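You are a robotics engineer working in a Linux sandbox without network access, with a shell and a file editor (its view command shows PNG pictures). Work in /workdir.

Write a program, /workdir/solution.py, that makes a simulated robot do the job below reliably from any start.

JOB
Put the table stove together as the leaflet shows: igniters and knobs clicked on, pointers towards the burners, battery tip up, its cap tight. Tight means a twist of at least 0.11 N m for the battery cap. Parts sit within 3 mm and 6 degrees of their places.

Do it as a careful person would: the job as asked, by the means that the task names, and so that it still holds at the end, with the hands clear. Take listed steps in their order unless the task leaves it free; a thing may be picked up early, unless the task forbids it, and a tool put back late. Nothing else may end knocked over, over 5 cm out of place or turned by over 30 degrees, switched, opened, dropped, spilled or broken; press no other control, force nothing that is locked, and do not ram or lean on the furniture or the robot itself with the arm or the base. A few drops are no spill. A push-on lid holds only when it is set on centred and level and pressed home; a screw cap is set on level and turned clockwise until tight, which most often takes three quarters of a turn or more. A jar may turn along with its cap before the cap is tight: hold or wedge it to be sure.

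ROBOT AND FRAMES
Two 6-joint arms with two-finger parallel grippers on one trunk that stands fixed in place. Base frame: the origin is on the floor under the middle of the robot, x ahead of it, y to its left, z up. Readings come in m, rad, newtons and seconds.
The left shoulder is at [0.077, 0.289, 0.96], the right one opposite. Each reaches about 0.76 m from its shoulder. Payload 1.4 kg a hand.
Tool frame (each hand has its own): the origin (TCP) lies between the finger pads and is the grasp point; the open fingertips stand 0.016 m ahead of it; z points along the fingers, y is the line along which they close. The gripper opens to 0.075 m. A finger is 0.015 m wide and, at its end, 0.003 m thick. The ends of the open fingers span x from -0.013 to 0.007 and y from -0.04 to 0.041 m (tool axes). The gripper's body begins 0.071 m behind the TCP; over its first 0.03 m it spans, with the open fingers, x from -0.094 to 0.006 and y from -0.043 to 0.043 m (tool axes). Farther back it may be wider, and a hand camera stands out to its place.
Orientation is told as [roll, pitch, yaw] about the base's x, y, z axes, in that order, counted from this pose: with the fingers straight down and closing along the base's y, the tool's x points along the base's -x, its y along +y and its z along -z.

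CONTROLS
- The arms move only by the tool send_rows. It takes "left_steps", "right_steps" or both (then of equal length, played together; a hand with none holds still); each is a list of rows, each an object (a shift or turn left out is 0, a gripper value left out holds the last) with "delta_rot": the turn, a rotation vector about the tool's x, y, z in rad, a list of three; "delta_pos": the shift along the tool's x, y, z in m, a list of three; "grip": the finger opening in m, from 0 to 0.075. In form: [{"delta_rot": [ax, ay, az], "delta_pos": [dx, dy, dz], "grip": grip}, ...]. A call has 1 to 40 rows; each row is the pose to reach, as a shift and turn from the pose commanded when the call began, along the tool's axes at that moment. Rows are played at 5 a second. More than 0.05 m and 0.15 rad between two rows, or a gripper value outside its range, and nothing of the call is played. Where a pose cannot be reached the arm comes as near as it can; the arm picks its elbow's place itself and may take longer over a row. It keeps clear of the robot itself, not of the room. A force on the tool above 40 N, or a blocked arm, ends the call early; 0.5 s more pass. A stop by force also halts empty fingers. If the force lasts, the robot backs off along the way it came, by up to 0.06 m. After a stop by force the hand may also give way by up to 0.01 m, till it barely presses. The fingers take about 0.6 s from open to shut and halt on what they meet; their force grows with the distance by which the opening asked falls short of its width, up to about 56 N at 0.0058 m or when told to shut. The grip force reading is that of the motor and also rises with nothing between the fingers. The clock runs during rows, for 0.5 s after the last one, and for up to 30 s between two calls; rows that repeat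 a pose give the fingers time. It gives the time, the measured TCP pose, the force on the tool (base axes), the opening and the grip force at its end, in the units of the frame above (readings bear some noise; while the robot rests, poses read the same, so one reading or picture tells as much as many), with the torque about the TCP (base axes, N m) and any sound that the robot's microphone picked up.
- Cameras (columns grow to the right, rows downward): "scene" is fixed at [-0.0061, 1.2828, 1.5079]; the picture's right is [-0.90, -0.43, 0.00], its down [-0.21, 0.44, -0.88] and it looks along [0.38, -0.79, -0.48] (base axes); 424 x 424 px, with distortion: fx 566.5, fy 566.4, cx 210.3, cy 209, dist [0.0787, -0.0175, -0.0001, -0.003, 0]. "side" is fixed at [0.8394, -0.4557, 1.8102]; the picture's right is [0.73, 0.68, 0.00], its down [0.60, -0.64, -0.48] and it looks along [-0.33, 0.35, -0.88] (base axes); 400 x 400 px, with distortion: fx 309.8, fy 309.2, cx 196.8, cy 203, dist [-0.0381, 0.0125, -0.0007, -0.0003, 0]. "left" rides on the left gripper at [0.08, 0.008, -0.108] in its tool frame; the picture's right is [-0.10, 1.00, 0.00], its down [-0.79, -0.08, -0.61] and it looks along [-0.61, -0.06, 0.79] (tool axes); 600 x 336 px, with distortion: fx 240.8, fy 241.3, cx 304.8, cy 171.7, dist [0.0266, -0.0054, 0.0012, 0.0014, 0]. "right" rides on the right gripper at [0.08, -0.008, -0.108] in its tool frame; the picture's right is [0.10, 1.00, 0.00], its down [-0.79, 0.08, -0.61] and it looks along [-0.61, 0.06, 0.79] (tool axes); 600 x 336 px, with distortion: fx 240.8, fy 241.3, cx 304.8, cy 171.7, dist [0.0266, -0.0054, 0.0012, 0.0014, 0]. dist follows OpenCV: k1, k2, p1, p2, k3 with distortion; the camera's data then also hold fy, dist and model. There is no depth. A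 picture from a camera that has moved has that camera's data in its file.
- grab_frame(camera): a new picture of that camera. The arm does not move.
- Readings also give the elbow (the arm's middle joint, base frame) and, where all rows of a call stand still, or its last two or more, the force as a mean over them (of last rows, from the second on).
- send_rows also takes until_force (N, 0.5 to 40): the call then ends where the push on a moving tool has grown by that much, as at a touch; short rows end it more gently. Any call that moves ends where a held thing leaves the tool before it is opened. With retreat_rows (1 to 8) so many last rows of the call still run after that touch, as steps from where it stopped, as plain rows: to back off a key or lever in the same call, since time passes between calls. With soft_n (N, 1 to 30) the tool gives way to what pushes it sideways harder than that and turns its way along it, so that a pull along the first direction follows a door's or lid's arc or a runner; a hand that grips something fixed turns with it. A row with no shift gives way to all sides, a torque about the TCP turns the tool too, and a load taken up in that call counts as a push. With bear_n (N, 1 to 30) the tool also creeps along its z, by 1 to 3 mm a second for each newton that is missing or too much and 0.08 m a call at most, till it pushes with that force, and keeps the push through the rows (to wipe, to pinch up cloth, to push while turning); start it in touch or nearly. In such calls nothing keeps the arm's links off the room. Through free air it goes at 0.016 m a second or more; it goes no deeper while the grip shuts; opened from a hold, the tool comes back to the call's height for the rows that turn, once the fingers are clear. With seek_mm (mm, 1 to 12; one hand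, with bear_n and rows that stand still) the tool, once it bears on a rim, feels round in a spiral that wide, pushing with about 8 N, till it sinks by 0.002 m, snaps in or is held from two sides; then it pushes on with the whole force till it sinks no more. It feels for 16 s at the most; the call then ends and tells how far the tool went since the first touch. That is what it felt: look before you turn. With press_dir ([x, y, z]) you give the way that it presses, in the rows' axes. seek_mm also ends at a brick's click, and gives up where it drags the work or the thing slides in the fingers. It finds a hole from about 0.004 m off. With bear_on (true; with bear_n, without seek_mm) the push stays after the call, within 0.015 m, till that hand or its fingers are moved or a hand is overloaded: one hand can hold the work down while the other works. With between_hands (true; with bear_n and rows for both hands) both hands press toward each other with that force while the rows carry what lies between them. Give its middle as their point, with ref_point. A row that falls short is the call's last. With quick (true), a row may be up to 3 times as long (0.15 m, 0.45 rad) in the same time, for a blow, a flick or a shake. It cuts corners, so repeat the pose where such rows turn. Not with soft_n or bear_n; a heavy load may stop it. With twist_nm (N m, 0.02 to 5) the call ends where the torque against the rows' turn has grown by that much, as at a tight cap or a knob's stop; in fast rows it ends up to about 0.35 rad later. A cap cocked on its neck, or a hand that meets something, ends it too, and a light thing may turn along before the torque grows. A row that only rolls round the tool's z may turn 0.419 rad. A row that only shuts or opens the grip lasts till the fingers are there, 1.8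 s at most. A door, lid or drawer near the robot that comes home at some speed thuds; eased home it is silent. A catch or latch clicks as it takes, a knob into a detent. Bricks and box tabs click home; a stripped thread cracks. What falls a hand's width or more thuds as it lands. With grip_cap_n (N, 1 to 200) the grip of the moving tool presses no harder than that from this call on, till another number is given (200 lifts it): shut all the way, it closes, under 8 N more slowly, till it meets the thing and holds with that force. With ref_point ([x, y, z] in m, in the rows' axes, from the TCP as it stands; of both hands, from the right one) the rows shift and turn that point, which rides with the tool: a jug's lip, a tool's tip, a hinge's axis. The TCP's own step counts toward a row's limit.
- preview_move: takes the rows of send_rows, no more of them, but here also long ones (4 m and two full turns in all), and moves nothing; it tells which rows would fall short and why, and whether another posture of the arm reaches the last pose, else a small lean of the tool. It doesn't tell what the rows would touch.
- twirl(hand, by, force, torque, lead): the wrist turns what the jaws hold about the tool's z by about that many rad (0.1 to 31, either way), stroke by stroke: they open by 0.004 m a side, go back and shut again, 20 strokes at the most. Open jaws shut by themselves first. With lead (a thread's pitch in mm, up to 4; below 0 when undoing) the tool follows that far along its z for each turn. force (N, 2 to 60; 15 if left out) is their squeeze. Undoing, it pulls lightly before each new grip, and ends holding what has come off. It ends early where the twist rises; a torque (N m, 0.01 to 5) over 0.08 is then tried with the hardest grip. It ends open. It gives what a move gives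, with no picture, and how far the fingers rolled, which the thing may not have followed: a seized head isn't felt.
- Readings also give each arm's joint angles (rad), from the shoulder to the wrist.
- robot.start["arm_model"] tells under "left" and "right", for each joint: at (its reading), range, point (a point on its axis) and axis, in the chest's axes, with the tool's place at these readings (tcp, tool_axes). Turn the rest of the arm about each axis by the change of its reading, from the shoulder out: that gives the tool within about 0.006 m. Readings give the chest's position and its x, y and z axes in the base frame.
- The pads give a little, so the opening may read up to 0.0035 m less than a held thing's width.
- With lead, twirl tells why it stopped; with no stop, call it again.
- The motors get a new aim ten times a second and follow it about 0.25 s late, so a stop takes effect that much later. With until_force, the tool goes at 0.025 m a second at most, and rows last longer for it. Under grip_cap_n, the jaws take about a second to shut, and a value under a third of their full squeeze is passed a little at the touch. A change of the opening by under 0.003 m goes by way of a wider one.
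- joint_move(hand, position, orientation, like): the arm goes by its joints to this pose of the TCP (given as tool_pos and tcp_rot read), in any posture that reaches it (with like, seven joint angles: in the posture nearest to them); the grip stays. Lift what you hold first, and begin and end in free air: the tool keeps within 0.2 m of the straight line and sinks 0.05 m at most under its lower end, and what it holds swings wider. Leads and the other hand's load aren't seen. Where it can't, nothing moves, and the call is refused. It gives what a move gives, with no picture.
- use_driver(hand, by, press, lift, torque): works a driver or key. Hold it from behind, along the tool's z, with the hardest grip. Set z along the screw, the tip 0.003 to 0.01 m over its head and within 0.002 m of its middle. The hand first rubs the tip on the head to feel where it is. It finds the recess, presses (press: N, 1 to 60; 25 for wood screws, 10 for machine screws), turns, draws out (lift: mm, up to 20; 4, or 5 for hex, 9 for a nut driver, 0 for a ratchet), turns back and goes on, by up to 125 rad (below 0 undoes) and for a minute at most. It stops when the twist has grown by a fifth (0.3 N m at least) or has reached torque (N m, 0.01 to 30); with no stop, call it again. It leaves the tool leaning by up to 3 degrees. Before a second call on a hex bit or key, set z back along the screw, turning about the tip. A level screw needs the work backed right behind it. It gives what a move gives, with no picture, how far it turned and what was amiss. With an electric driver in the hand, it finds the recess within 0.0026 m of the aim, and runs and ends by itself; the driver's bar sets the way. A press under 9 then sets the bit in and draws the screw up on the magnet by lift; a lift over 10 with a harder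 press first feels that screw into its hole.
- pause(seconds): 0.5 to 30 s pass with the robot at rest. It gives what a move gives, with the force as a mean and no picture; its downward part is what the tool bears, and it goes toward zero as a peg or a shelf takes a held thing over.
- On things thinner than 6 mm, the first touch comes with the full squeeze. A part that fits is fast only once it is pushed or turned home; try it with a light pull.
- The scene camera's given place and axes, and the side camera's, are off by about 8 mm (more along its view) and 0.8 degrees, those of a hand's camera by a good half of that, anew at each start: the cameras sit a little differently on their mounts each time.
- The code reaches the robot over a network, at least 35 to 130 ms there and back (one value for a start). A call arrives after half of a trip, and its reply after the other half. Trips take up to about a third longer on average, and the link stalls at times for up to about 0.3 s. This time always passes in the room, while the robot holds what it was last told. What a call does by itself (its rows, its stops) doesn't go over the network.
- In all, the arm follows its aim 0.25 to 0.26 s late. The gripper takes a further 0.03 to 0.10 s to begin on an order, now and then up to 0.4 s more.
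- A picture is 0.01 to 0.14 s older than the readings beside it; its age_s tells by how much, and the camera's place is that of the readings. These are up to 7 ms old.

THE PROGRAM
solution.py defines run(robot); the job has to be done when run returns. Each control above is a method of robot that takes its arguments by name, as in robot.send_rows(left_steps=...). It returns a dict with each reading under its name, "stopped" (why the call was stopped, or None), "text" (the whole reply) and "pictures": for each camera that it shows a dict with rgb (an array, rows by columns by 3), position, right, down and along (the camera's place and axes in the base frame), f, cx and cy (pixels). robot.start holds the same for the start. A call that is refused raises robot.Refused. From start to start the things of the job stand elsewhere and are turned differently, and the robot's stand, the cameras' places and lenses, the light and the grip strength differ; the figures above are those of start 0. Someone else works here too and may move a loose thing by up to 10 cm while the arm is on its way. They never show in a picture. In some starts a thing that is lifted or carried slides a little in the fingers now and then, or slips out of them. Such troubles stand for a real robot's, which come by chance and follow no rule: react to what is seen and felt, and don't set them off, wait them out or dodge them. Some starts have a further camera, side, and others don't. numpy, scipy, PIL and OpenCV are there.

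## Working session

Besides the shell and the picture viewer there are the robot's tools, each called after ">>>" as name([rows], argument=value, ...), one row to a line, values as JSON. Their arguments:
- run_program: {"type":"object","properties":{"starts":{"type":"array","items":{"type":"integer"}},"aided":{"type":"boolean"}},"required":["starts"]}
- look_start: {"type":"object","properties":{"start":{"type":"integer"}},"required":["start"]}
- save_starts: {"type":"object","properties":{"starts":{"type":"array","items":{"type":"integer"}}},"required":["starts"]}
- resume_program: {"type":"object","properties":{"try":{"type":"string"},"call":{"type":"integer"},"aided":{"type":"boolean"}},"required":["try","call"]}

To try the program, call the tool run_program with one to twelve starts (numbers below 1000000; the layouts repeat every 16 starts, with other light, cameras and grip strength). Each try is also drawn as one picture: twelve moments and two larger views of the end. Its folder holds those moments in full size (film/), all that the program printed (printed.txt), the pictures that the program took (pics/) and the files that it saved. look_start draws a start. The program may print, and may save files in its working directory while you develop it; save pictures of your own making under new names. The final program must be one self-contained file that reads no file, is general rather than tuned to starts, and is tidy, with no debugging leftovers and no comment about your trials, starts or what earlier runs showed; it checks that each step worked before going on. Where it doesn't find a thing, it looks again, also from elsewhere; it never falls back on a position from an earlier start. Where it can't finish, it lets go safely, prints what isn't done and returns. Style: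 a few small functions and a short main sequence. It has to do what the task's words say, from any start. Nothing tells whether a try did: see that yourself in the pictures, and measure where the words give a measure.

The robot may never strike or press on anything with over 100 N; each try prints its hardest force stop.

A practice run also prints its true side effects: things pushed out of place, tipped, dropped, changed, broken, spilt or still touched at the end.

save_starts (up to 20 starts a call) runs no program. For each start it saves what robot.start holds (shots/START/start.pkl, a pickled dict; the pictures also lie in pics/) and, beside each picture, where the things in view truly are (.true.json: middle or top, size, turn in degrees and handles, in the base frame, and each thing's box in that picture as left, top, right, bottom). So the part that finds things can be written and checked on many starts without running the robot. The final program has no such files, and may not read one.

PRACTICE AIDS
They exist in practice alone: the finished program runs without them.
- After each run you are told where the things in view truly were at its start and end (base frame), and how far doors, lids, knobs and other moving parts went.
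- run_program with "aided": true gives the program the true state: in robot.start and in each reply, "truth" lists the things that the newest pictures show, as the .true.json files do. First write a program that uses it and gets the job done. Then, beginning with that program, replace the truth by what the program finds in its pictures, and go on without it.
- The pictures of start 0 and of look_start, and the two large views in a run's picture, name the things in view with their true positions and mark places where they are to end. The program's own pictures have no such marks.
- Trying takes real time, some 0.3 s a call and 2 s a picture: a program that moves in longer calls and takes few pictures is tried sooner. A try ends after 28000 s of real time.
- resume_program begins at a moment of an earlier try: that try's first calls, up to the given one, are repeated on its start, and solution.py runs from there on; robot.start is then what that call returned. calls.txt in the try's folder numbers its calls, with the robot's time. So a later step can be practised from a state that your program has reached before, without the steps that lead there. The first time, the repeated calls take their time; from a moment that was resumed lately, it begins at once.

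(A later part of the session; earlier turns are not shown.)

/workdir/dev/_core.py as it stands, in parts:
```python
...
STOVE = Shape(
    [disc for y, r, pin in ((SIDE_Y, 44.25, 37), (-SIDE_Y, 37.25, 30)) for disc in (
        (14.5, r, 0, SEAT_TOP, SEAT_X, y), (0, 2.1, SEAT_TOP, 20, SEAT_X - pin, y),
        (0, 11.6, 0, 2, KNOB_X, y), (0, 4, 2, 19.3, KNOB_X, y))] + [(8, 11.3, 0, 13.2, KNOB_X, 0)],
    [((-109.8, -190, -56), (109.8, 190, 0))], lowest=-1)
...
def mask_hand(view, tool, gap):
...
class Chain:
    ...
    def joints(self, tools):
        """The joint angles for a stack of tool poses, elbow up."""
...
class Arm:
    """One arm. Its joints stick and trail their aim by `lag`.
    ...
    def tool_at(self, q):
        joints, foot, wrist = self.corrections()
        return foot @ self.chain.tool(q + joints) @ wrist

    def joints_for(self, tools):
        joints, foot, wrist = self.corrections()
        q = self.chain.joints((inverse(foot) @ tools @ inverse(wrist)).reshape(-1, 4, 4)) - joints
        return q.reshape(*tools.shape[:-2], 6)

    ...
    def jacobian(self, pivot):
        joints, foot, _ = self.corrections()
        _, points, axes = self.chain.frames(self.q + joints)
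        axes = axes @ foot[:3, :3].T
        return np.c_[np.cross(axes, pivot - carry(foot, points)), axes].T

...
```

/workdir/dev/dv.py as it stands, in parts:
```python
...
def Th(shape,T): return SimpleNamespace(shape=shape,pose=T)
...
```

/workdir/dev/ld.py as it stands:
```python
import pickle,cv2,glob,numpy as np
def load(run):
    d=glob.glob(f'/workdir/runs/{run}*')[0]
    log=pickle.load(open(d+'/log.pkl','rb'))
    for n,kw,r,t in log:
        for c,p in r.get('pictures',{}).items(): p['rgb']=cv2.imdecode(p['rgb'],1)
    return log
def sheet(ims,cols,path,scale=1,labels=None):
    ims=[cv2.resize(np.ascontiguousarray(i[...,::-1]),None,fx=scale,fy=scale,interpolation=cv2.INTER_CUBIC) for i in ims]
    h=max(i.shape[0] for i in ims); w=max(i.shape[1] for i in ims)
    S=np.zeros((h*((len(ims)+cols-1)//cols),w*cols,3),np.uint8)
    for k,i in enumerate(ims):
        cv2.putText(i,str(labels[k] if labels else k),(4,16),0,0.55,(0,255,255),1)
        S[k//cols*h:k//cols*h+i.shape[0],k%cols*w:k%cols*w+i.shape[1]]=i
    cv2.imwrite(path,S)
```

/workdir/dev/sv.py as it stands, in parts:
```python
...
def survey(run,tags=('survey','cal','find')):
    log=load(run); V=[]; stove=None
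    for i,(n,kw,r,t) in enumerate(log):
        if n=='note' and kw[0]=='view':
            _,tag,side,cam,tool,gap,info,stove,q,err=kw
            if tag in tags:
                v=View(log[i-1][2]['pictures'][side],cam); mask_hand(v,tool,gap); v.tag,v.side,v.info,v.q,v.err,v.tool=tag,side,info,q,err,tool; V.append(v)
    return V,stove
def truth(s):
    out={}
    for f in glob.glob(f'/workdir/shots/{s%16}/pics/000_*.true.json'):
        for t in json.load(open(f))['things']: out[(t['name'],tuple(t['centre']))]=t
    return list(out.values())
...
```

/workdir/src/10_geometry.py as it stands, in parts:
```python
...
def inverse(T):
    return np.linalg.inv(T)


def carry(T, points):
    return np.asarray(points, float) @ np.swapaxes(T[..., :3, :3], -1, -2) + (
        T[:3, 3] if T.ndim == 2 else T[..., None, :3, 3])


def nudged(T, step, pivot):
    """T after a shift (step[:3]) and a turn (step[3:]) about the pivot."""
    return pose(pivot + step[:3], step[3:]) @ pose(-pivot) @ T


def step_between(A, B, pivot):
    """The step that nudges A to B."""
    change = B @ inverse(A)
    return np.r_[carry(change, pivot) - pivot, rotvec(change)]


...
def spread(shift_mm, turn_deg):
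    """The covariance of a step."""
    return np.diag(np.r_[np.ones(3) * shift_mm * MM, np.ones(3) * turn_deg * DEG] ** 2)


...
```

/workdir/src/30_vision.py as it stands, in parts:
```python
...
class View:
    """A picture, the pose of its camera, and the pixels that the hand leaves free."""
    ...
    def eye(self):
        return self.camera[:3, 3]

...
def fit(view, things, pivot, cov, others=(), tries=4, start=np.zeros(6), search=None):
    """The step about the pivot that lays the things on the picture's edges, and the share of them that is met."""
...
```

```bash
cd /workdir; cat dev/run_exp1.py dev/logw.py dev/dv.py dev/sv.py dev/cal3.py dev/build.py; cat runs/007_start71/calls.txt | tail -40
```

```text
import pickle,os,time
def run(robot):
    robot=Logged(robot)
    try: exp(robot,int(os.getcwd().split('start')[-1]))
    finally: robot.save()
def exp(robot,n):
    arms=[Arm(robot,s) for s in ('left','right')]; stove=None; things=[SimpleNamespace(shape=Shape(bars=[((100,-900,700),(900,900,840))]),pose=np.eye(4))]
    def park(a):
        sg=1 if a.side=='left' else -1
        T=pose([0.24,sg*0.48,0.99])@tool_facing([sg*0.78],[0])[0]; a.follow(route(a,a.joints_for(T),things),OPEN)
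    def look(a,tag):
        nonlocal stove
        pic=a.look(); view=a.view(pic); info=None
        if stove is None:
            T=stove_sighting(view); stove=SimpleNamespace(shape=STOVE,pose=pose([*T[:2,3],PLATE_Z],UP*yaw_of(T)))
            piv=stove.pose[:3,3]; f=fit(view,[stove],piv,a.doubt(piv),tries=0,start=step_between(stove.pose,T,piv)); a.correct(f,piv); info=(f.support,f.length,f.surprise)
        else:
            piv=stove.pose[:3,3]; f=fit(view,[stove],piv,a.doubt(piv),tries=8); info=(f.support,f.length,f.surprise)
            if f.support>0.5 and f.length>500: a.correct(f,piv)
        robot.note('view',tag,a.side,a.tool@a.mount,a.tool,a.gap,info,stove.pose,a.q,a.error.copy(),a.aim)
    park(arms[1]); a=arms[0]
    a.mount,q=true_mount(robot.start['pictures'][a.side],a.mount,a.gap); robot.note('mount',a.side,a.mount,q)
    a.follow(route(a,vantage(a,np.array([0.48,0,PLATE_Z]),0.3,things,0,-15),things),OPEN); look(a,'find'); c=stove.pose[:3,3]
    for dy,d,h,p in ((0.06,0.22,70,-15),(0.06,0.22,-70,-5),(0.02,0.27,0,30),(0.03,0.22,0,5)):
        q=vantage(a,c+[-0.02,dy,0],d,things,h,p)
        if q is not None: a.follow(route(a,q,things)); look(a,'cal')
    rng=np.random.default_rng(n); home=a.tool; q0=a.q.copy(); band=np.array([10,26,22,18,17,18])*1e-3
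    if n<60:
        for k in range(44):
            u=np.abs((k+np.array([0,3,6,9,12,15]))%22/11-1)*2-1
            a.send([a.aim_for(q0+u*(band+0.014))]*2); look(a,'ramp')
        for k in range(14):
            goal=pose(rng.uniform(-0.006,0.006,3))@home
            for j in range(3):
                a.settle(goal,0.0001,1); look(a,'settle'); robot.note('goal',goal,j,a.lag.copy())
    else:
        head=np.arctan2(c[1]-0.3,c[0]-0.06)
        T=pose(c+[-0.03,0,0.04])@tool_facing([head],[0.2])[0]; a.follow([a.joints_for(T)],0.0); a.settle(T,0.001); look(a,'above')
        print(robot.preview_move(left_steps=[{'delta_pos':[0,0,0.01]}])['text'][:400])
        a.follow([a.joints_for(lifted(T,-0.023))],stride=0.01); look(a,'touch'); A=a.aim
        for k in (1,2,3,4,5,6,4,2,0):
            r=a.send([lifted(A,-0.008*k)]*3); look(a,'press'); robot.note('force',r.get('left_mean force',a.force))
        a.follow([a.joints_for(lifted(T,-0.018))]); look(a,'up')
        d=(a.reading[:3,:3].T@-UP).tolist()
        for kw in (dict(bear_n=8),dict(bear_n=15,seek_mm=4)):
            r=a.send([a.aim]*10,press_dir=d,**kw); print(r['stopped'],'|',r['text'][:r['text'].find('time:')][:700]); look(a,'bear')
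            r=a.send([a.aim]*3); look(a,'after'); a.follow([a.joints_for(lifted(T,-0.018))]); look(a,'up')
        a.follow([a.joints_for(T)])
        T=pose(c+[-0.06,0.215,0.05])@tool_facing([0],[0])[0]; a.follow([a.joints_for(T)]); T=lifted(T,-0.06); a.follow([a.joints_for(T)]); look(a,'side'); A=a.aim
        for k in range(1,8):
            r=a.send([pose([0,-0.02*k,0])@A]*3); print(k,a.force,a.tool[:3,3].round(3),r['stopped'])
            if r['stopped']: break
        a.send([A]*2); a.send([lifted(A,0.1)])
class Logged:
    """development only: records every call"""
    def __init__(s,robot):
        s._r=robot; s.start=robot.start; s.Refused=robot.Refused; s.log=[('start',{},s._pack(robot.start),time.time())]
    def _pack(s,r):
        r=dict(r); r['pictures']={c:{**p,'rgb':cv2.imencode('.png',p['rgb'])[1]} for c,p in r.get('pictures',{}).items()}
        return r
    def __getattr__(s,n):
        f=getattr(s._r,n)
        def g(**kw):
            r=f(**kw); s.log.append((n,kw,s._pack(r),time.time())); return r
        return g
    def note(s,*a): s.log.append(('note',a,{},time.time()))
    def save(s): pickle.dump(s.log,open('log.pkl','wb'))
import sys; sys.path.insert(0,'/workdir/dev')
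import os; os.environ['OPENBLAS_NUM_THREADS']='1'
import build,pickle,time,glob,json
from ld import *
open('/workdir/dev/_core.py','w').write(build.core())
from _core import *
np.set_printoptions(linewidth=200,suppress=True,precision=2)
def Th(shape,T): return SimpleNamespace(shape=shape,pose=T)
def overlay(view,things,k=3,others=(),color=(255,0,255),im=None):
    if im is None: im=cv2.resize(view.rgb,None,fx=k,fy=k,interpolation=cv2.INTER_CUBIC)
    if things:
        e=edges_in(view,things,others)
        for u in (view.pixel(e.points)+0.5)*k-0.5: cv2.circle(im,tuple(np.round(u*16).astype(int)),int(16*max(0.6,k/5)),color,-1,cv2.LINE_AA,4)
    return im
def zoom(view,things,size=360,others=(),margin=0.65,show=True):
    uv=view.pixel(np.vstack([carry(t.pose,t.shape.points) for t in things])); c=(uv.max(0)+uv.min(0))/2; h=max((uv.max(0)-uv.min(0)).max()*margin,20); k=size/2/h
    im=cv2.warpAffine(view.rgb,np.array([[-k,0,size/2+k*c[0]],[0,-k,size/2+k*c[1]]]),(size,size),flags=cv2.INTER_CUBIC)
    if show:
        for u in size/2-k*(view.pixel(edges_in(view,things,others).points)-c): cv2.circle(im,tuple(np.round(u*16).astype(int)),16,(255,0,255),-1,cv2.LINE_AA,4)
    return im
from dv import *
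def survey(run,tags=('survey','cal','find')):
    log=load(run); V=[]; stove=None
    for i,(n,kw,r,t) in enumerate(log):
        if n=='note' and kw[0]=='view':
            _,tag,side,cam,tool,gap,info,stove,q,err=kw
            if tag in tags:
                v=View(log[i-1][2]['pictures'][side],cam); mask_hand(v,tool,gap); v.tag,v.side,v.info,v.q,v.err,v.tool=tag,side,info,q,err,tool; V.append(v)
    return V,stove
def truth(s):
    out={}
    for f in glob.glob(f'/workdir/shots/{s%16}/pics/000_*.true.json'):
        for t in json.load(open(f))['things']: out[(t['name'],tuple(t['centre']))]=t
    return list(out.values())
if __name__=='__main__':
    for s in range(16,28):
        V,st=survey(f'006_start{s}'); print(s,st[:2,3],round(yaw_of(st)/DEG,1),' '.join('%s%d/%d/%.0f'%(v.tag[0],v.info[0]*100,v.info[1]/100,v.info[2]) if v.info else v.tag[0]+'-' for v in V))
    V,st=survey('006_start20'); sheet([overlay(v,[Th(STOVE,st)],1)[::-1,::-1] for v in V[5:11]+V[16:]],3,'v/a.png')
from dv import *
from scipy.optimize import minimize
data=pickle.load(open(sys.argv[1] if len(sys.argv)>1 else 'dev/cal2.pkl','rb')); S=[]
def grav(a,q):
    T,P,A=a.chain.frames(q); com=[((P[1]+P[2])/2,1.0),((P[2]+P[3])/2,0.9),(P[4],0.4),(P[5],0.35),(carry(T,[-0.03,0,-0.1]),0.7)]
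    return np.array([sum(m*9.8*np.cross(c-P[j],-UP)@A[j] for c,m in com[max(j-1,0):]) for j in range(6)])
for a,D in data:
    a.error=D[-1]['err'].copy(); a.error[18:]=0; y=[];H=[];R=[];G=[];B=[];Q=[]
    for d in D:
        a.q=d['q']; piv=a.tool[:3,3]; h=a.sensitivity(piv); y.append(step_between(a.tool,d['T'],piv)+h@a.error); H.append(h); R.append(d['cov']); G.append(grav(a,a.q)); B.append(np.tanh(d['e']/0.008)); Q.append(a.q-[0,.5,1.3,1,1.57,0])
    S.append(SimpleNamespace(y=np.ravel(y),H=np.array(H),R=block_diag(*R),G=np.array(G),B=np.array(B),Q=np.array(Q)))
print(len(S),np.mean([len(s.G) for s in S]),'grav',np.vstack([s.G for s in S]).mean(0),np.vstack([s.G for s in S]).std(0))
names=['off','footxy','footz','foottilt','handp','handr','passA','passW','sagA','sagW','backA','backW','gain','Rscale','wave']
p0=np.array([30,15,6,7,1,7,2,4,2,10,2,3,5,1000,2.])*1e-3
def nll(lp,on,mean=False):
    p=np.exp(lp)*on; tot=0; A=np.zeros((12,12)); b=np.zeros(12); aw=lambda i:np.r_[[p[i]]*3,[p[i+1]]*3]
    for s in S:
        J=s.H[:,:,:6]; F=lambda X:(J*X[:,None]).reshape(-1,6)
        U=np.hstack([s.H[:,:,:18].reshape(-1,18)*np.r_[[p[0]]*6,p[1],p[1],p[2],p[3],p[3],0.05,[p[4]]*3,[p[5]]*3],F(s.G)*aw(8),F(s.B)*aw(10),F(s.Q)*p[12],F(np.sin(2*s.Q))*p[14],F(np.cos(2*s.Q))*p[14]])
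        K=U@U.T+s.R*p[13]**2+block_diag(*[(j*aw(6)**2)@j.T for j in J])+1e-9*np.eye(len(U)); Ki=np.linalg.inv(K); M=np.hstack([F(s.G),F(s.B)])
        tot+=0.5*s.y@Ki@s.y+0.5*np.linalg.slogdet(K)[1]; A+=M.T@Ki@M; b+=M.T@Ki@s.y
    A+=np.eye(12)*1e3; m=np.linalg.solve(A,b)
    if mean: return m*1e3,np.sqrt(np.diag(np.linalg.inv(A)))*1e3
    return tot-0.5*b@m*on[8]
for off in ([8,9,10,11,12,14],[]):
    on=np.ones(len(p0)); on[off]=0; r=minimize(nll,np.log(p0),args=(on,),method='L-BFGS-B',options=dict(maxiter=25,eps=1e-3))
    print(round(r.fun),{n:round(float(x),1) for n,x in zip(names,np.exp(r.x)*on*1e3)})
print(*nll(r.x,on,True),sep='\n')
import glob,sys
def core(upto='99'):
    return ''.join(open(f).read() for f in sorted(glob.glob('/workdir/src/*.py')) if f.split('/')[-1][:2]<=upto)
if __name__=='__main__':
    extra=''.join('\n'+open(f).read() for f in sys.argv[1:])
    open('/workdir/solution.py','w').write(core()+extra)
    compile(open('/workdir/solution.py').read(),'solution.py','exec')
26 28.6 s grab_frame
27 29.9 s send_rows
28 30.1 s grab_frame
29 31.3 s send_rows
30 31.4 s grab_frame
31 33.6 s send_rows
32 33.7 s grab_frame
33 35.3 s send_rows
34 35.4 s grab_frame
35 37.0 s send_rows
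36 37.1 s grab_frame
37 38.4 s send_rows
38 38.5 s grab_frame
39 39.6 s send_rows
40 39.7 s grab_frame
41 42.5 s send_rows
42 42.5 s grab_frame
43 43.9 s send_rows
44 44.0 s grab_frame
45 45.1 s send_rows
46 45.2 s grab_frame
47 62.1 s send_rows
48 62.2 s grab_frame
49 63.5 s send_rows
50 63.6 s grab_frame
51 64.8 s send_rows
52 64.9 s grab_frame
53 65.8 s send_rows
54 66.8 s send_rows
55 69.3 s send_rows
56 69.4 s grab_frame
57 70.7 s send_rows
58 71.9 s send_rows
59 73.2 s send_rows
60 74.3 s send_rows
61 75.6 s send_rows
62 76.8 s send_rows
63 77.6 s send_rows
64 79.1 s send_rows
65 80.3 s send_rows
```

```bash
cd /workdir; cat dev/run_survey.py dev/ba2.py dev/parts_ba2.py dev/fake.py; head -60 dev/cal2.py
```

```text
import pickle,os,time
def run(robot):
    robot=Logged(robot)
    try: survey_run(robot)
    finally: robot.save()
def survey_run(robot):
    arms=[Arm(robot,s) for s in ('left','right')]; stove=None; things=[SimpleNamespace(shape=Shape(bars=[((100,-900,700),(900,900,840))]),pose=np.eye(4))]
    def park(a):
        sg=1 if a.side=='left' else -1
        T=pose([0.24,sg*0.48,0.99])@tool_facing([sg*0.78],[0])[0]; a.follow(route(a,a.joints_for(T),things),OPEN)
    def look(a,tag):
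        nonlocal stove
        pic=a.look(); view=a.view(pic); info=None
        if stove is None or a.fresh:
            T=stove_sighting(view)
            if T is not None:
                if stove is None: stove=SimpleNamespace(shape=STOVE,pose=pose([*T[:2,3],PLATE_Z],UP*yaw_of(T)))
                piv=stove.pose[:3,3]; f=fit(view,[stove],piv,a.doubt(piv),tries=0,start=step_between(stove.pose,T,piv)); a.correct(f,piv); a.fresh=False; info=(f.support,f.length,f.surprise)
        else:
            piv=stove.pose[:3,3]; f=fit(view,[stove],piv,a.doubt(piv),tries=8); info=(f.support,f.length,f.surprise)
            if f.support>0.5 and f.length>500: a.correct(f,piv)
        robot.note('view',tag,a.side,a.tool@a.mount,a.tool,a.gap,info,None if stove is None else stove.pose,a.q,a.error.copy())
    for a in arms:
        a.mount,q=true_mount(robot.start['pictures'][a.side],a.mount,a.gap); a.fresh=True; robot.note('mount',a.side,a.mount,q)
    park(arms[1])
    for a,sg in zip(arms,(1,-1)):
        for tgt in ([0.52,0,PLATE_Z],[0.45,0,PLATE_Z],[0.58,0.05*sg,PLATE_Z]):
            a.follow(route(a,vantage(a,np.array(tgt),0.3,things,-sg*0,-15),things),OPEN); look(a,'find')
            if not a.fresh: break
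        if a.fresh: print('no stove',a.side); return
        c=stove.pose[:3,3]
        for dy,d,h,p in ((0.03,0.24,0,0),(0.06,0.22,70,-15),(0.06,0.22,-70,-5),(0.02,0.27,0,30)):
            q=vantage(a,c+[-0.02,sg*dy,0],d,things,h,p)
            if q is not None: a.follow(route(a,q,things)); look(a,'cal')
        for x,y in ((0.3,0.1),(0.47,0.14),(0.66,0.16),(0.66,0.44),(0.47,0.48),(0.3,0.46)):
            q=vantage(a,np.array([x,sg*y,MAT_Z]),0.33,things,-np.degrees(np.arctan2(sg*y-sg*0.3,x-0.06)),-20)
            if q is not None: a.follow(route(a,q,things)); look(a,'survey')
            else: print('no vantage',x,y)
        park(a)
    print('cpu',time.process_time())
from dv import *
def bundle(make,par,V,free,scales=(1.5,1.5,1,1,.7,.7,.5,.5,.5),psig=2.0):
    """V: dicts view,T,cov,mid[,others]; shape params by nearest-point differences"""
    from scipy.spatial import cKDTree
    par=dict(par); p0=np.array([par[k] for k in free],float)
    for sc in scales:
        sh=make(par); shs=[make({**par,k:par[k]+0.02}) for k in free]; cur=np.array([par[k] for k in free],float)
        A=np.eye(len(free))/psig**2; b=(p0-cur)/psig**2
        for v in V:
            view=v['view']; piv=carry(v['T'],v['mid']); e=edges_in(view,[Th(sh,v['T'])],v.get('others',()))
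            if len(e.points)<12: continue
            f=refine(view,e,piv,v['cov'],np.zeros(6),(sc,sc)); v['T']=T=nudged(v['T'],f.step,piv); v['q']=f.support
            e=edges_in(view,[Th(sh,T)],v.get('others',())); uv,n,L,M=projected(view,e,np.zeros(6),piv); J=np.einsum('nk,nki->ni',n,M)
            at,w=view.edges_near(uv,n,e.dark,max(2.5*sc,2.5)); eye=carry(inverse(T),view.eye); Jp=[]
            for s2 in shs:
                P=carry(T,s2.edges(eye)[0]); d,i=cKDTree(P).query(e.points); Jp.append(np.where(d<4e-5,((view.pixel(P[i])-uv)*n).sum(1)/0.02,0))
            Jp=np.array(Jp).T
            k=w*np.exp(-0.5*(at/sc)**2); k/=k.sum(1,keepdims=True)+0.15; k*=np.minimum(L/3,1)[:,None]; W=k.sum(1); y=(k*at).sum(1)
            Hc=np.linalg.inv((J.T*W)@J+0.5*np.linalg.inv(v['cov'])); B=(Jp.T*W)@J
            A+=(Jp.T*W)@Jp-B@Hc@B.T; b+=Jp.T@y-B@Hc@(J.T@y)
        for k,x in zip(free,np.linalg.solve(A,b)*1.3): par[k]+=x
    print({k:round(float(par[k]),2) for k in free},'q',np.mean([v.get('q',0) for v in V]).round(3),'n',len(V))
    return par
from ba2 import *
from sh import pics
O=lambda p:type('o',(),p)
def pan(p):
    g=O(p); bars=[]
    for a in range(4):
        R=pose(turn=UP*a*np.pi/2)[:3,:3]
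        bars+=[(R@[g.rq,-g.w,4],R@[g.rp,g.w,g.h]),(R@[g.ra,-g.wa,g.za],R@[g.rq+1,g.wa,g.h])]
    return Shape([(g.ri,g.r,0,g.hr)],bars,True)
def bcap(p):
    g=O(p); return Shape([(0,g.r,0,g.z1),(0,g.rt,g.z1,g.h)])
def knob(p):
    g=O(p); return Shape([(0,g.r,0,g.z1),(0,g.rt,10,g.h)],dark=True)
def cap(p):
    g=O(p); return Shape([(0,g.r,g.z0,g.z1),(0,g.r-8,0,g.z1-1),(0,g.r*0.6,g.z0+1,g.h)],dark=True)
def mk(p):
    v=View(p,camera_pose(p)); cv2.fillPoly(v.free,[np.array([(238,130),(90,265),(140,336),(470,336),(500,265),(368,130),(352,250),(258,250)])],0); return v
PS={n:[mk(p) for _,p in pics('004_start%d'%n)] for n in (15,31,47)}
M={'Lpan':(pan,dict(r=73.5,ri=67.5,hr=9,rp=73.5,rq=67.5,w=2.5,wa=2.5,h=55.5,za=48,ra=25),['r'],[(15,10,310,35),(15,11,318,62),(15,3,515,130),(15,5,330,178)]),
'Span':(pan,dict(r=65.5,ri=59.5,hr=9,rp=65.5,rq=59.5,w=2.5,wa=2.5,h=55.5,za=48,ra=20),['r'],[(31,11,283,105),(31,1,350,112),(31,3,263,135),(31,0,335,172)]),
'bcap':(bcap,dict(r=16,z1=16,rt=10,h=19),['r'],[(31,8,158,32),(15,6,45,293),(15,7,57,210)]),
'knob':(knob,dict(r=17,z1=19,rt=15,h=22),['r'],[(31,6,430,126),(31,7,487,72),(31,8,484,165),(31,9,558,105),(15,7,161,154),(47,0,518,30),(15,9,401,108),(15,8,389,106)]),
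'Lcap':(cap,dict(r=30,z0=5,z1=10,h=13.3),['r','z0'],[(15,4,318,100),(15,5,318,35),(47,2,572,228)]),
}
ims=[]
for name in M:
    make,par,fixed,obs=M[name]; sh=make(par); V=[]; h=par['h']*MM
    for r,i,u,v in obs:
        view=PS[r][i]; p=view.lens; d=view.camera[:3,:3]@[(u-p['cx'])/p['f'],(v-p['cy'])/p['fy'],1]; X=view.eye+d*(0.75+h/2-view.eye[2])/d[2]; best=[]
        cov=spread(5,[8,8,8] if name=='bcap' else [4,4,6]); cov[:3,:3]+=np.outer(X-view.eye,X-view.eye)*0.08**2
        for yaw in (np.arange(6)*15*DEG if 'pan' in name else [0]):
            T=pose(X-UP*h/2,UP*yaw); f=fit(view,[Th(sh,T)],X,cov,tries=8); best.append((f.support,nudged(T,f.step,X)))
        V.append(dict(view=view,T=max(best,key=lambda b:b[0])[1],cov=spread(10,3),mid=[0,0,h/2]))
    print(name); par=bundle(make,par,V,[k for k in par if k not in fixed]); sh=make(par); print(np.array([v['q'] for v in V]))
    ims+=[zoom(v['view'],[Th(sh,v['T'])]) for v in V[:3]]
sheet(ims,5,'v/a.png')
from dv import *
class Fake:
    class Refused(Exception): pass
    def __init__(s,n):
        s.start=pickle.load(open(f'/workdir/shots/{n}/start.pkl','rb')); s.r=dict(s.start); s.T={}; s.M={}; s.t=0
        for side in ('left','right'):
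            s.T[side]=pose(s.r[side+'_tool_pos'],Rotation.from_euler('xyz',s.r[side+'_tcp_rot']).as_matrix())@FINGERS_DOWN; s.M[side]=inverse(s.T[side])@camera_pose(s.r['pictures'][side])
    def send_rows(s,**kw):
        for side in s.T:
            rows=kw.get(side+'_steps')
            if rows:
                s.t+=0.2*len(rows)+0.6; T=s.T[side]=s.T[side]@pose(rows[-1]['delta_pos'],rows[-1]['delta_rot']); s.r[side+'_tool_pos']=T[:3,3]; s.r[side+'_tcp_rot']=Rotation.from_matrix((T@FINGERS_DOWN)[:3,:3]).as_euler('xyz')
                print(side,len(rows),T[:3,3],np.degrees(s.r[side+'_tcp_rot']).round())
        return {**s.r,'stopped':None,'text':'','pictures':{}}
    def grab_frame(s,camera):
        C=s.T[camera]@s.M[camera]; return {'pictures':{camera:{**s.start['pictures'][camera],'position':C[:3,3],'right':C[:3,0],'down':C[:3,1],'along':C[:3,2]}}}
if __name__=='__main__':
    g={}; exec(open('/workdir/solution.py').read(),g); os.chdir('/tmp'); g['stove_sighting']=lambda v,o=():pose([0.5,0,0.806]); f=Fake(0); g['run'](f); print(f.t)
from dv import *
def collect(run):
    log=load(run); st=log[0][2]; rb=SimpleNamespace(start=st); arms={s:Arm(rb,s) for s in ('left','right')}; D={s:[] for s in arms}
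    for i,(n,kw,r,t) in enumerate(log):
        if n=='send_rows':
            for s,a in arms.items():
                if s+'_steps' in kw: row=kw[s+'_steps'][-1]; a.aim=a.aim@pose(row['delta_pos'],row['delta_rot'])
        if n=='note' and kw[0]=='mount': arms[kw[1]].mount=kw[2]
        if n=='note' and kw[0]=='view':
            _,tag,side,cam,tool,gap,info,stove,q,err=kw[:10]; a=arms[side]
            if info is None or info[1]<400: continue
            v=View(log[i-1][2]['pictures'][side],cam); mask_hand(v,tool,gap); piv=tool[:3,3]
            f=fit(v,[Th(STOVE,stove)],piv,spread(20,4),search=spread(1.5,0.5),tries=4)
            if f.support>0.55: D[side].append(dict(q=q,T=inverse(nudged(np.eye(4),f.step,piv))@tool,cov=f.cov,e=a.chain.joints(a.aim[None])[0]-q,err=err))
    for a in arms.values(): a.robot=None
    return [(arms[s],D[s]) for s in arms]
if __name__=='__main__':
    pickle.dump(sum([collect(f'006_start{s}') for s in range(16,27)],[]),open('dev/cal2.pkl','wb'))
```

```bash
cd /workdir; cat > dev/a3.py <<'E'
from dv import *
log=load('007_start71'); st=log[0][2]
last=None
for i,(n,kw,r,t) in enumerate(log):
    if n=='send_rows': last=r; nrows=len(kw['left_steps']) if 'left_steps' in kw else 0
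    if n=='note' and kw[0]=='view' and kw[1] not in('find','cal'):
        _,tag,side,cam,tool,gap,info,stove,q,err,aim=kw
        a=Arm(SimpleNamespace(start=st),'left'); rd=a.chain.tool(q)
        print(tag,nrows,'tipz %.1f'%(carry(tool,[0.004,0,0.016])[2]*1e3-806),'read',(rd[:3,3]*1e3).round(1),'aim-read',((aim-rd)[:3,3]*1e3).round(1),'e',((a.chain.joints(aim[None])[0]-q)*1e3).round(),'F',np.round(last['left_ft_force']),'%.2f/%.1f'%(info[0],info[2]),(last['stopped'] or '')[:30],'q3 %.2f'%q[2])
E
python dev/a3.py
```

```text
above 4 tipz 2.1 read [444.  -20.  822.2] aim-read [-22.4  13.9 -31.4] e [  4.   1. 144. -20. -11.   1.] F [-2.  2.  7.] 0.72/4.0  q3 0.30
touch 4 tipz 1.8 read [443.3 -21.8 822.5] aim-read [-37.4   5.4 -72.7] e [ 26. 125.  67. -22. -47.   0.] F [ 3.  2. 22.] 0.73/3.2  q3 0.38
press 3 tipz 1.9 read [442.7 -21.6 821. ] aim-read [-36.8   5.2 -79.2] e [ 25. 120. 102. -58. -47.   2.] F [-1.  6. 21.] 0.73/2.9  q3 0.36
press 3 tipz 1.8 read [442.5 -21.5 820.6] aim-read [-36.6   5.1 -86.8] e [ 25. 139.  93. -68. -47.   3.] F [-2.  5. 24.] 0.73/1.5  q3 0.37
press 3 tipz 1.8 read [442.  -21.4 820.5] aim-read [-36.2   5.  -94.8] e [ 24. 160.  81. -78. -48.   3.] F [-3.  6. 27.] 0.73/1.8  q3 0.39
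press 3 tipz 1.7 read [441.6 -20.9 817.4] aim-read [-35.7   4.5 -99.6] e [ 24. 166.  89. -97. -48.   3.] F [-2.  6. 29.] 0.72/5.6  q3 0.38
press 3 tipz 2.0 read [442.9 -19.1 820.4] aim-read [-1.4  2.  -3.1] e [ -2. -23.  59. -27.  -3.  -3.] F [ 4. -3.  4.] 0.72/3.6 stopped in row 3 (left hand):  q3 0.31
press 5 tipz 1.8 read [444.9 -20.6 823.5] aim-read [ 0.4  0.6 -0.3] e [-2. -7. 15. -8. -1. -1.] F [ 3. -1.  5.] 0.72/3.9 stopped in row 5 (left hand):  q3 0.24
press 5 tipz 1.9 read [442.5 -19.  819.9] aim-read [-1.5  2.1 -3. ] e [ -2. -29.  73. -34.  -2.  -1.] F [ 4. -4.  2.] 0.72/5.5 stopped in row 5 (left hand):  q3 0.30
press 4 tipz 1.9 read [442.3 -22.  821.1] aim-read [-36.4   5.5 -87.3] e [ 22. 161.  50. -43. -53.   4.] F [-2.  6. 24.] 0.72/3.6  q3 0.41
press 3 tipz 2.0 read [442.7 -22.2 821.7] aim-read [-36.8   5.8 -71.9] e [ 22. 125.  62. -19. -54.   5.] F [-0.  5. 18.] 0.71/0.9  q3 0.38
up 2 tipz 2.0 read [442.6 -22.  821.8] aim-read [-45.1   8.7 -66.9] e [ 25. 110.  83.   8. -58.  29.] F [-0.  6. 17.] 0.72/1.0  q3 0.36
bear 10 tipz 1.8 read [439.9 -19.7 822. ] aim-read [-42.4   6.4 -67. ] e [ 25.  49. 205. -72. -59.  29.] F [ 3.  4. 14.] 0.65/5.7  q3 0.24
after 3 tipz 1.8 read [439.9 -19.7 822. ] aim-read [-42.4   6.4 -67. ] e [ 25.  49. 205. -72. -60.  29.] F [ 3.  3. 13.] 0.65/2.2  q3 0.24
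up 2 tipz 1.7 read [442.  -21.6 822.2] aim-read [-48.5  10.9 -74.5] e [ 26.  68. 205. -56. -59.  34.] F [ 6.  2. 16.] 0.71/4.4  q3 0.24
bear 10 tipz 0.6 read [437.5 -12.6 821.5] aim-read [-44.    1.9 -73.8] e [ 49.  64. 205. -92.  -7.  60.] F [-1. -1. 10.] 0.37/6.9  q3 0.24
after 3 tipz 0.6 read [437.5 -12.5 821.5] aim-read [-44.1   1.8 -73.8] e [ 50.  64. 205. -92.  -6.  60.] F [-0. -2. 10.] 0.38/6.3  q3 0.24
up 2 tipz -0.2 read [438.3 -11.8 820.8] aim-read [-37.8   5.5 -74.1] e [  49.   62.  205. -101.   32.   58.] F [-2. -1. 11.] 0.37/6.0  q3 0.24
side 9 tipz 1.2 read [432.1  -5.2 822.2] aim-read [ 28.8 143.1 -24. ] e [-306. -210.  516. -230.   95.  343.] F [-12.   1.  11.] 0.22/3.5  q3 0.56
```

```bash
cd /workdir; cat > dev/a4.py <<'E'
from dv import *
import matplotlib; 
E
python -c "import matplotlib" ; cat > dev/a4.py <<'E'
from dv import *
for run in ('007_start35','007_start54'):
    log=load(run); st=log[0][2]; a=Arm(SimpleNamespace(start=st),'left'); D=[]
    for i,(n,kw,r,t) in enumerate(log):
        if n=='note' and kw[0]=='view' and kw[1] in('ramp','settle'):
            _,tag,side,cam,tool,gap,info,stove,q,err,aim=kw
            v=View(log[i-1][2]['pictures'][side],cam); mask_hand(v,tool,gap); piv=tool[:3,3]
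            f=fit(v,[Th(STOVE,stove)],piv,spread(20,4),search=spread(1.,0.3),tries=2)
            g=log[i+1][1] if tag=='settle' else None
            D.append(dict(tag=tag,q=q,T=inverse(nudged(np.eye(4),f.step,piv))@tool,cov=f.cov,e=a.chain.joints(aim[None])[0]-q,err=err,tool=tool,goal=g,sup=f.support))
    a.robot=None; pickle.dump((a,D),open(f'dev/{run}.pkl','wb'))
E
time python dev/a4.py
```

```text
Traceback (most recent call last):
  File "<string>", line 1, in <module>
    import matplotlib
ModuleNotFoundError: No module named 'matplotlib'

real	0m10.175s
user	0m9.500s
sys	0m0.639s
```

```bash
cd /workdir; cat > dev/a5.py <<'E'
from dv import *
for run in ('007_start35','007_start54'):
    a,D=pickle.load(open(f'dev/{run}.pkl','rb')); a.error=D[10]['err'].copy(); R=[d for d in D if d['tag']=='ramp']
    print(run,'q',R[0]['q'],'sup',np.mean([d['sup'] for d in R]))
    dq=np.array([a.joints_for(d['T'])-d['q'] for d in R])*1e3; dq-=dq.mean(0); q=np.array([d['q'] for d in R]); q=(q-q.mean(0))*1e3; e=np.array([d['e'] for d in R])*1e3
    if run=='007_start35':
        for k in range(0,24): print(q[k].round().astype(int),e[k].round().astype(int),dq[k].round(1))
    S=[d for d in D if d['tag']=='settle']
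    for j in range(3):
        m=np.array([step_between(d['tool'],d['goal'][1],d['tool'][:3,3]) for d in S if d['goal'][2]==j]); t=np.array([step_between(d['T'],d['goal'][1],d['tool'][:3,3]) for d in S if d['goal'][2]==j])
        print(j,'read miss rms',np.sqrt((m**2).mean(0))*1e3,'true',np.sqrt((t**2).mean(0))*1e3)
    print(S[-1]['goal'][3]*1e3)
E
python dev/a5.py
```

```text
007_start35 q [0.6  0.93 0.81 1.36 1.57 0.03] sup 0.7678383232626398
[ 17  -3  -1 -16 -11  -3] [  7  24 -12  -1 -14  -6] [-2.7 -1.4  0.7 -0.1  2.9  1.4]
[ 17  -3   0 -20 -11  -1] [  2  17 -19  -3  -9  -2] [-2.9  0.  -1.   1.5  2.1 -0.3]
[ 15  -2  -3 -25 -10  -1] [  0   9 -24  -4  -4   4] [-1.1 -3.2  5.5 -2.1  1.1 -0.6]
[ 12   0  -8 -22 -10  -1] [ -2  -1 -25  -1   2   9] [ 1.9 -5.  10.  -4.5  1.1 -0.5]
[ 11  -1  -7 -23  -8   0] [ -5  -7 -32   6   6  14] [ 2.9 -3.6  7.6 -3.  -0.7 -1.5]
[ 10   0 -15 -23  -7   5] [ -9 -15 -31  12  10  16] [ 3.6 -3.4  6.7 -1.7 -1.6 -1.3]
[  7  -3 -11 -24  -3  11] [-10 -19 -28  18  12  15] [ 3.7 -0.6  2.9 -0.9 -2.3 -1.5]
[  1  -2 -14 -16  -2  16] [ -8 -28 -18  16  16  16] [ 3.7 -0.8  3.1 -0.8 -2.  -1.6]
[ -5  -7 -11  -8   8  16] [ -7 -30 -15  15  12  10] [ 3.7  2.8 -3.   2.5 -2.5 -1. ]
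[ -6  -8 -13  -1  14  16] [-10 -22  -6  14  12   4] [ 3.1  0.9 -1.3  1.3 -2.9 -1.5]
[-12 -11  -4  -3  18  14] [ -8 -12  -9  22  14   0] [ 3.5  3.3 -5.7  3.5 -3.1  0.5]
[-17  -8  -8   7  17  14] [-8 -7  1 17  9 -6] [ 2.9  0.7 -0.9 -0.5 -2.4  0.2]
[-17 -11  -3   9  17  13] [ -3   3   3  20   3 -11] [ 2.7  2.2 -3.8  0.5 -2.5  1. ]
[-14 -10   4  19  16  13] [ -1   9   3  17  -2 -16] [ 0.1  1.7 -4.   0.1 -1.1  1.1]
[-13 -12  13  17  15   4] [  1  18   0  13  -6 -13] [-1.7  4.  -7.8  2.6  0.1  1.3]
[-10  -9  12  19  14  -1] [  3  23   8   5 -11 -14] [-3.6  1.6 -4.5  0.9  1.   1.1]
[-10 -12  34  15  11  -5] [  8  33  -8   3 -14 -15] [-3.6  3.  -7.6  3.6  2.   1.2]
[ -6  -4  31  17   4 -13] [  8  32 -11  -5 -12 -13] [-3.7  0.5 -1.9  0.1  2.   1.5]
[ -3  11  26  19  -3 -22] [  9  25 -13 -13 -11 -10] [-3.1 -2.2  3.8 -3.2  2.4  2. ]
[  4  10  28  13  -6 -20] [  6  33 -21 -12 -13  -6] [-3.9 -1.7  2.6 -2.5  2.5  0.5]
[  5  11  27   2 -15 -20] [  9  25 -27  -7 -11   0] [-3.1 -1.3  2.9 -2.4  3.6  0.4]
[ 11  11  23  -7 -20 -20] [  8  18 -29  -4 -11   5] [-2.8 -2.3  4.5 -2.6  3.4  0.3]
[ 14  11  15 -10 -20 -19] [  9  10 -28  -7  -5  10] [-3.1 -0.6  1.6 -0.2  2.8 -0.8]
[ 15  13   0 -10 -18 -18] [  5   0 -20 -13  -2  15] [-2.7 -1.3  2.7  0.1  1.1 -0.8]
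0 read miss rms [1.28 1.51 2.12 4.25 6.28 4.65] true [1.3  1.56 2.12 4.22 6.46 4.56]
1 read miss rms [1.2  1.34 1.7  3.41 6.07 4.37] true [1.23 1.37 1.7  3.46 6.13 4.35]
2 read miss rms [0.95 0.84 1.56 3.13 4.51 2.26] true [0.97 0.86 1.56 3.05 4.6  2.27]
[[-11.   -40.88  12.96 -26.51 -15.56 -19.54]
 [  8.35  19.83  28.08   4.76  22.2   17.04]]
007_start54 q [0.62 0.81 1.   1.2  1.55 0.02] sup 0.7815181038808778
0 read miss rms [1.96 1.43 3.37 4.7  7.58 3.49] true [1.93 1.47 3.38 4.82 7.77 3.4 ]
1 read miss rms [0.96 1.2  1.53 3.29 3.96 2.21] true [0.95 1.24 1.54 3.02 3.76 2.18]
2 read miss rms [1.36 1.31 2.17 4.56 5.23 2.04] true [1.33 1.3  2.17 4.59 5.43 2.03]
[[ -6.96 -33.69 -25.04  -9.33 -14.24 -13.6 ]
 [ 14.55  28.05   1.03  22.14  14.87  14.29]]
```

```bash
cd /workdir; cat > dev/a5.py <<'E'
from dv import *
from scipy.optimize import least_squares
for run in ('007_start35','007_start54'):
    a,D=pickle.load(open(f'dev/{run}.pkl','rb')); a.error=D[10]['err'].copy(); R=[d for d in D if d['tag']=='ramp']
    a.q=R[0]['q']; piv=a.tool[:3,3]; J=a.jacobian(piv); W=np.diag([1,1,1,.15,.15,.15])
    y=np.array([step_between(a.tool_at(d['q']),d['T'],piv) for d in R])*1e3; e=np.array([d['e'] for d in R])*1e3
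    print(run,'raw',y.std(0))
    def res(p): return (y-p[:6]+(p[6:12]*np.tanh((e-p[18:24])/p[12:18]))@J.T)
    r=least_squares(lambda p:np.r_[(res(p)@W).ravel(),(p[12:18]-6)*0.03,p[18:24]*0.02,p[6:12]*0.02],np.r_[y.mean(0),np.ones(6),np.full(6,6),np.zeros(6)])
    print(r.x.reshape(4,6)[1:].round(1),'res',res(r.x).std(0))
    B=np.array([4.1,1.9,.7,.6,2.4,2.4]); print('common',(y+(B*np.tanh(e/np.array([4,20,20,10,7,6])))@J.T).std(0))
    if run=='007_start35': print(np.array([(d['T'][:3,3]-piv)*1e3 for d in R[:22]]).round(1).T)
E
python dev/a5.py
```

```text
007_start35 raw [1.14 1.34 0.31 1.65 2.06 3.87]
[[ 3.3  0.9  1.3  0.2  3.   1.6]
 [ 2.8 16.6 12.6  7.1  8.6  9.7]
 [-1.2 -1.8 -6.8 -3.2 -1.1 -0.3]] res [0.35 0.23 0.22 0.94 0.92 0.39]
common [0.39 0.34 0.42 0.8  0.72 1.2 ]
[[  2.    2.6   3.6   3.7   3.9   5.    6.1   6.7   7.3   7.4   8.1   8.    7.2   4.1   3.1   2.7  -0.8  -2.7  -4.8  -5.5  -4.6  -4.1]
 [  3.1   2.6   1.9   1.8   1.8   0.8   2.2   5.3   9.7  11.8  15.   18.2  18.9  20.9  22.   22.5  24.4  22.6  21.2  17.5  14.3   9.7]
 [  0.6   0.4   0.3   0.3   0.5   2.1   2.3   2.5   4.    5.9   4.9   4.8   4.9   3.6   2.1   1.6  -2.1  -5.  -10.3 -10.7 -11.4 -10.6]]
007_start54 raw [1.13 1.32 0.5  1.54 1.96 3.56]
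[[ 3.5  1.7  0.1  1.1  2.4  0.8]
 [ 2.4 17.7  6.7 13.8  1.8  6.4]
 [-1.4 -8.3  0.1 -6.1 -4.5  0.8]] res [0.26 0.2  0.15 0.89 0.7  0.48]
common [0.35 0.28 0.19 0.76 0.51 1.51]
```

```bash
cd /workdir
cat > dev/t.py <<'E'
from sv import *
V,st=survey('006_start18',('survey',))
sheet([v.rgb[::-1,::-1] for v in V],3,'v/a.png')
for t in truth(2): print(t['name'],np.round(t['centre'],3),t.get('size'))
E
python dev/t.py; cat dev/ld.py
```

```text
table stove body [ 0.47 -0.02  0.79] [0.38, 0.238, 0.076]
large spill ring [0.55 0.27 0.76] [0.132, 0.132, 0.013]
large burner base [0.43 0.23 0.76] [0.058, 0.058, 0.022]
large flame ring [0.4  0.33 0.76] [0.058, 0.058, 0.012]
large burner cap [0.41 0.43 0.76] [0.06, 0.06, 0.014]
large pan support [0.54 0.42 0.78] [0.147, 0.147, 0.056]
knob collar [0.29 0.33 0.75] [0.044, 0.044, 0.009]
small spill ring [ 0.54 -0.31  0.76] [0.116, 0.116, 0.013]
small burner base [ 0.26 -0.23  0.75] [0.044, 0.044, 0.022]
small flame ring [ 0.32 -0.44  0.76] [0.044, 0.044, 0.012]
small burner cap [ 0.39 -0.53  0.76] [0.046, 0.046, 0.014]
small pan support [ 0.54 -0.47  0.78] [0.131, 0.131, 0.056]
knob collar [ 0.34 -0.31  0.75] [0.044, 0.044, 0.009]
battery [0.31 0.02 0.78] [0.014, 0.014, 0.05]
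igniter [0.25 0.06 0.75] [0.012, 0.012, 0.025]
control knob [0.29 0.46 0.76] [0.034, 0.034, 0.022]
import pickle,cv2,glob,numpy as np
def load(run):
    d=glob.glob(f'/workdir/runs/{run}*')[0]
    log=pickle.load(open(d+'/log.pkl','rb'))
    for n,kw,r,t in log:
        for c,p in r.get('pictures',{}).items(): p['rgb']=cv2.imdecode(p['rgb'],1)
    return log
def sheet(ims,cols,path,scale=1,labels=None):
    ims=[cv2.resize(np.ascontiguousarray(i[...,::-1]),None,fx=scale,fy=scale,interpolation=cv2.INTER_CUBIC) for i in ims]
    h=max(i.shape[0] for i in ims); w=max(i.shape[1] for i in ims)
    S=np.zeros((h*((len(ims)+cols-1)//cols),w*cols,3),np.uint8)
    for k,i in enumerate(ims):
        cv2.putText(i,str(labels[k] if labels else k),(4,16),0,0.55,(0,255,255),1)
        S[k//cols*h:k//cols*h+i.shape[0],k%cols*w:k%cols*w+i.shape[1]]=i
    cv2.imwrite(path,S)
```

View /workdir/v/a.png

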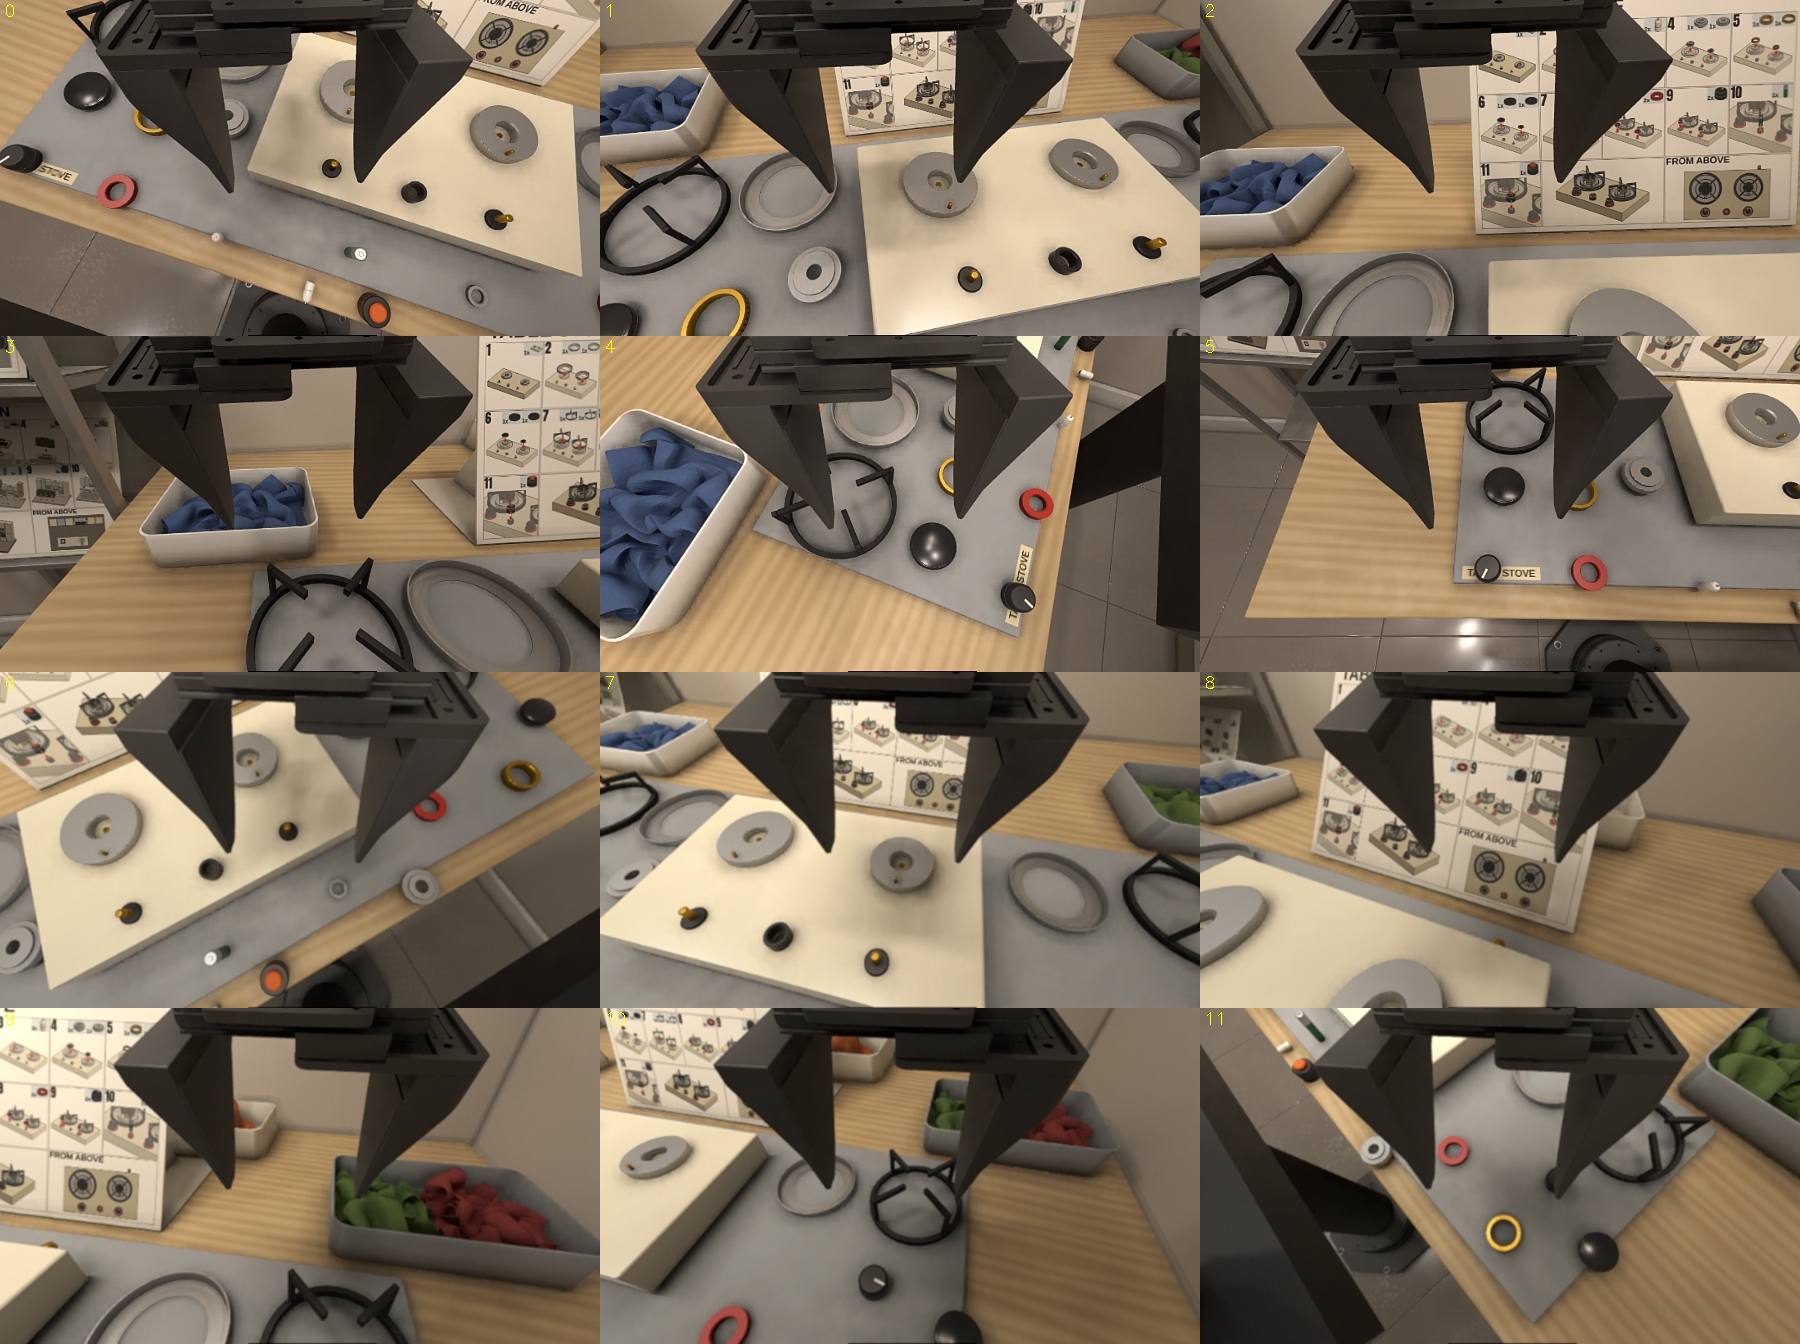

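```bash
cd /workdir; python - <<'E'
import json,glob
t=json.load(open('shots/2/pics/000_side.true.json')) if glob.glob('shots/2/pics/000_side.true.json') else json.load(open('shots/2/pics/000_scene.true.json'))
print(t['things'][0]); print(t['things'][-2]); print([k for k in t if k!='things'])
E
cat > dev/t.py <<'E'
from sv import *
ims=[]
for s in range(16,28):
    V,st=survey(f'006_start{s}',('survey',)); ims+=[V[0].rgb[::-1,::-1],V[11].rgb[::-1,::-1]]
sheet(ims,6,'v/a.png',0.5)
E
python dev/t.py
```

```text
{'name': 'table stove body', 'centre': [0.474, -0.02, 0.788], 'size': [0.38, 0.238, 0.076], 'yaw': -90.0, 'tilt': 0, 'foot_top_z': [0.75, 0.826], 'box': [146, 164, 288, 281]}
{'name': 'igniter', 'centre': [0.246, 0.056, 0.746], 'size': [0.012, 0.012, 0.025], 'yaw': 91.0, 'tilt': 90, 'foot_top_z': [0.737, 0.755], 'box': [198, 164, 203, 170]}
['time_s']
```

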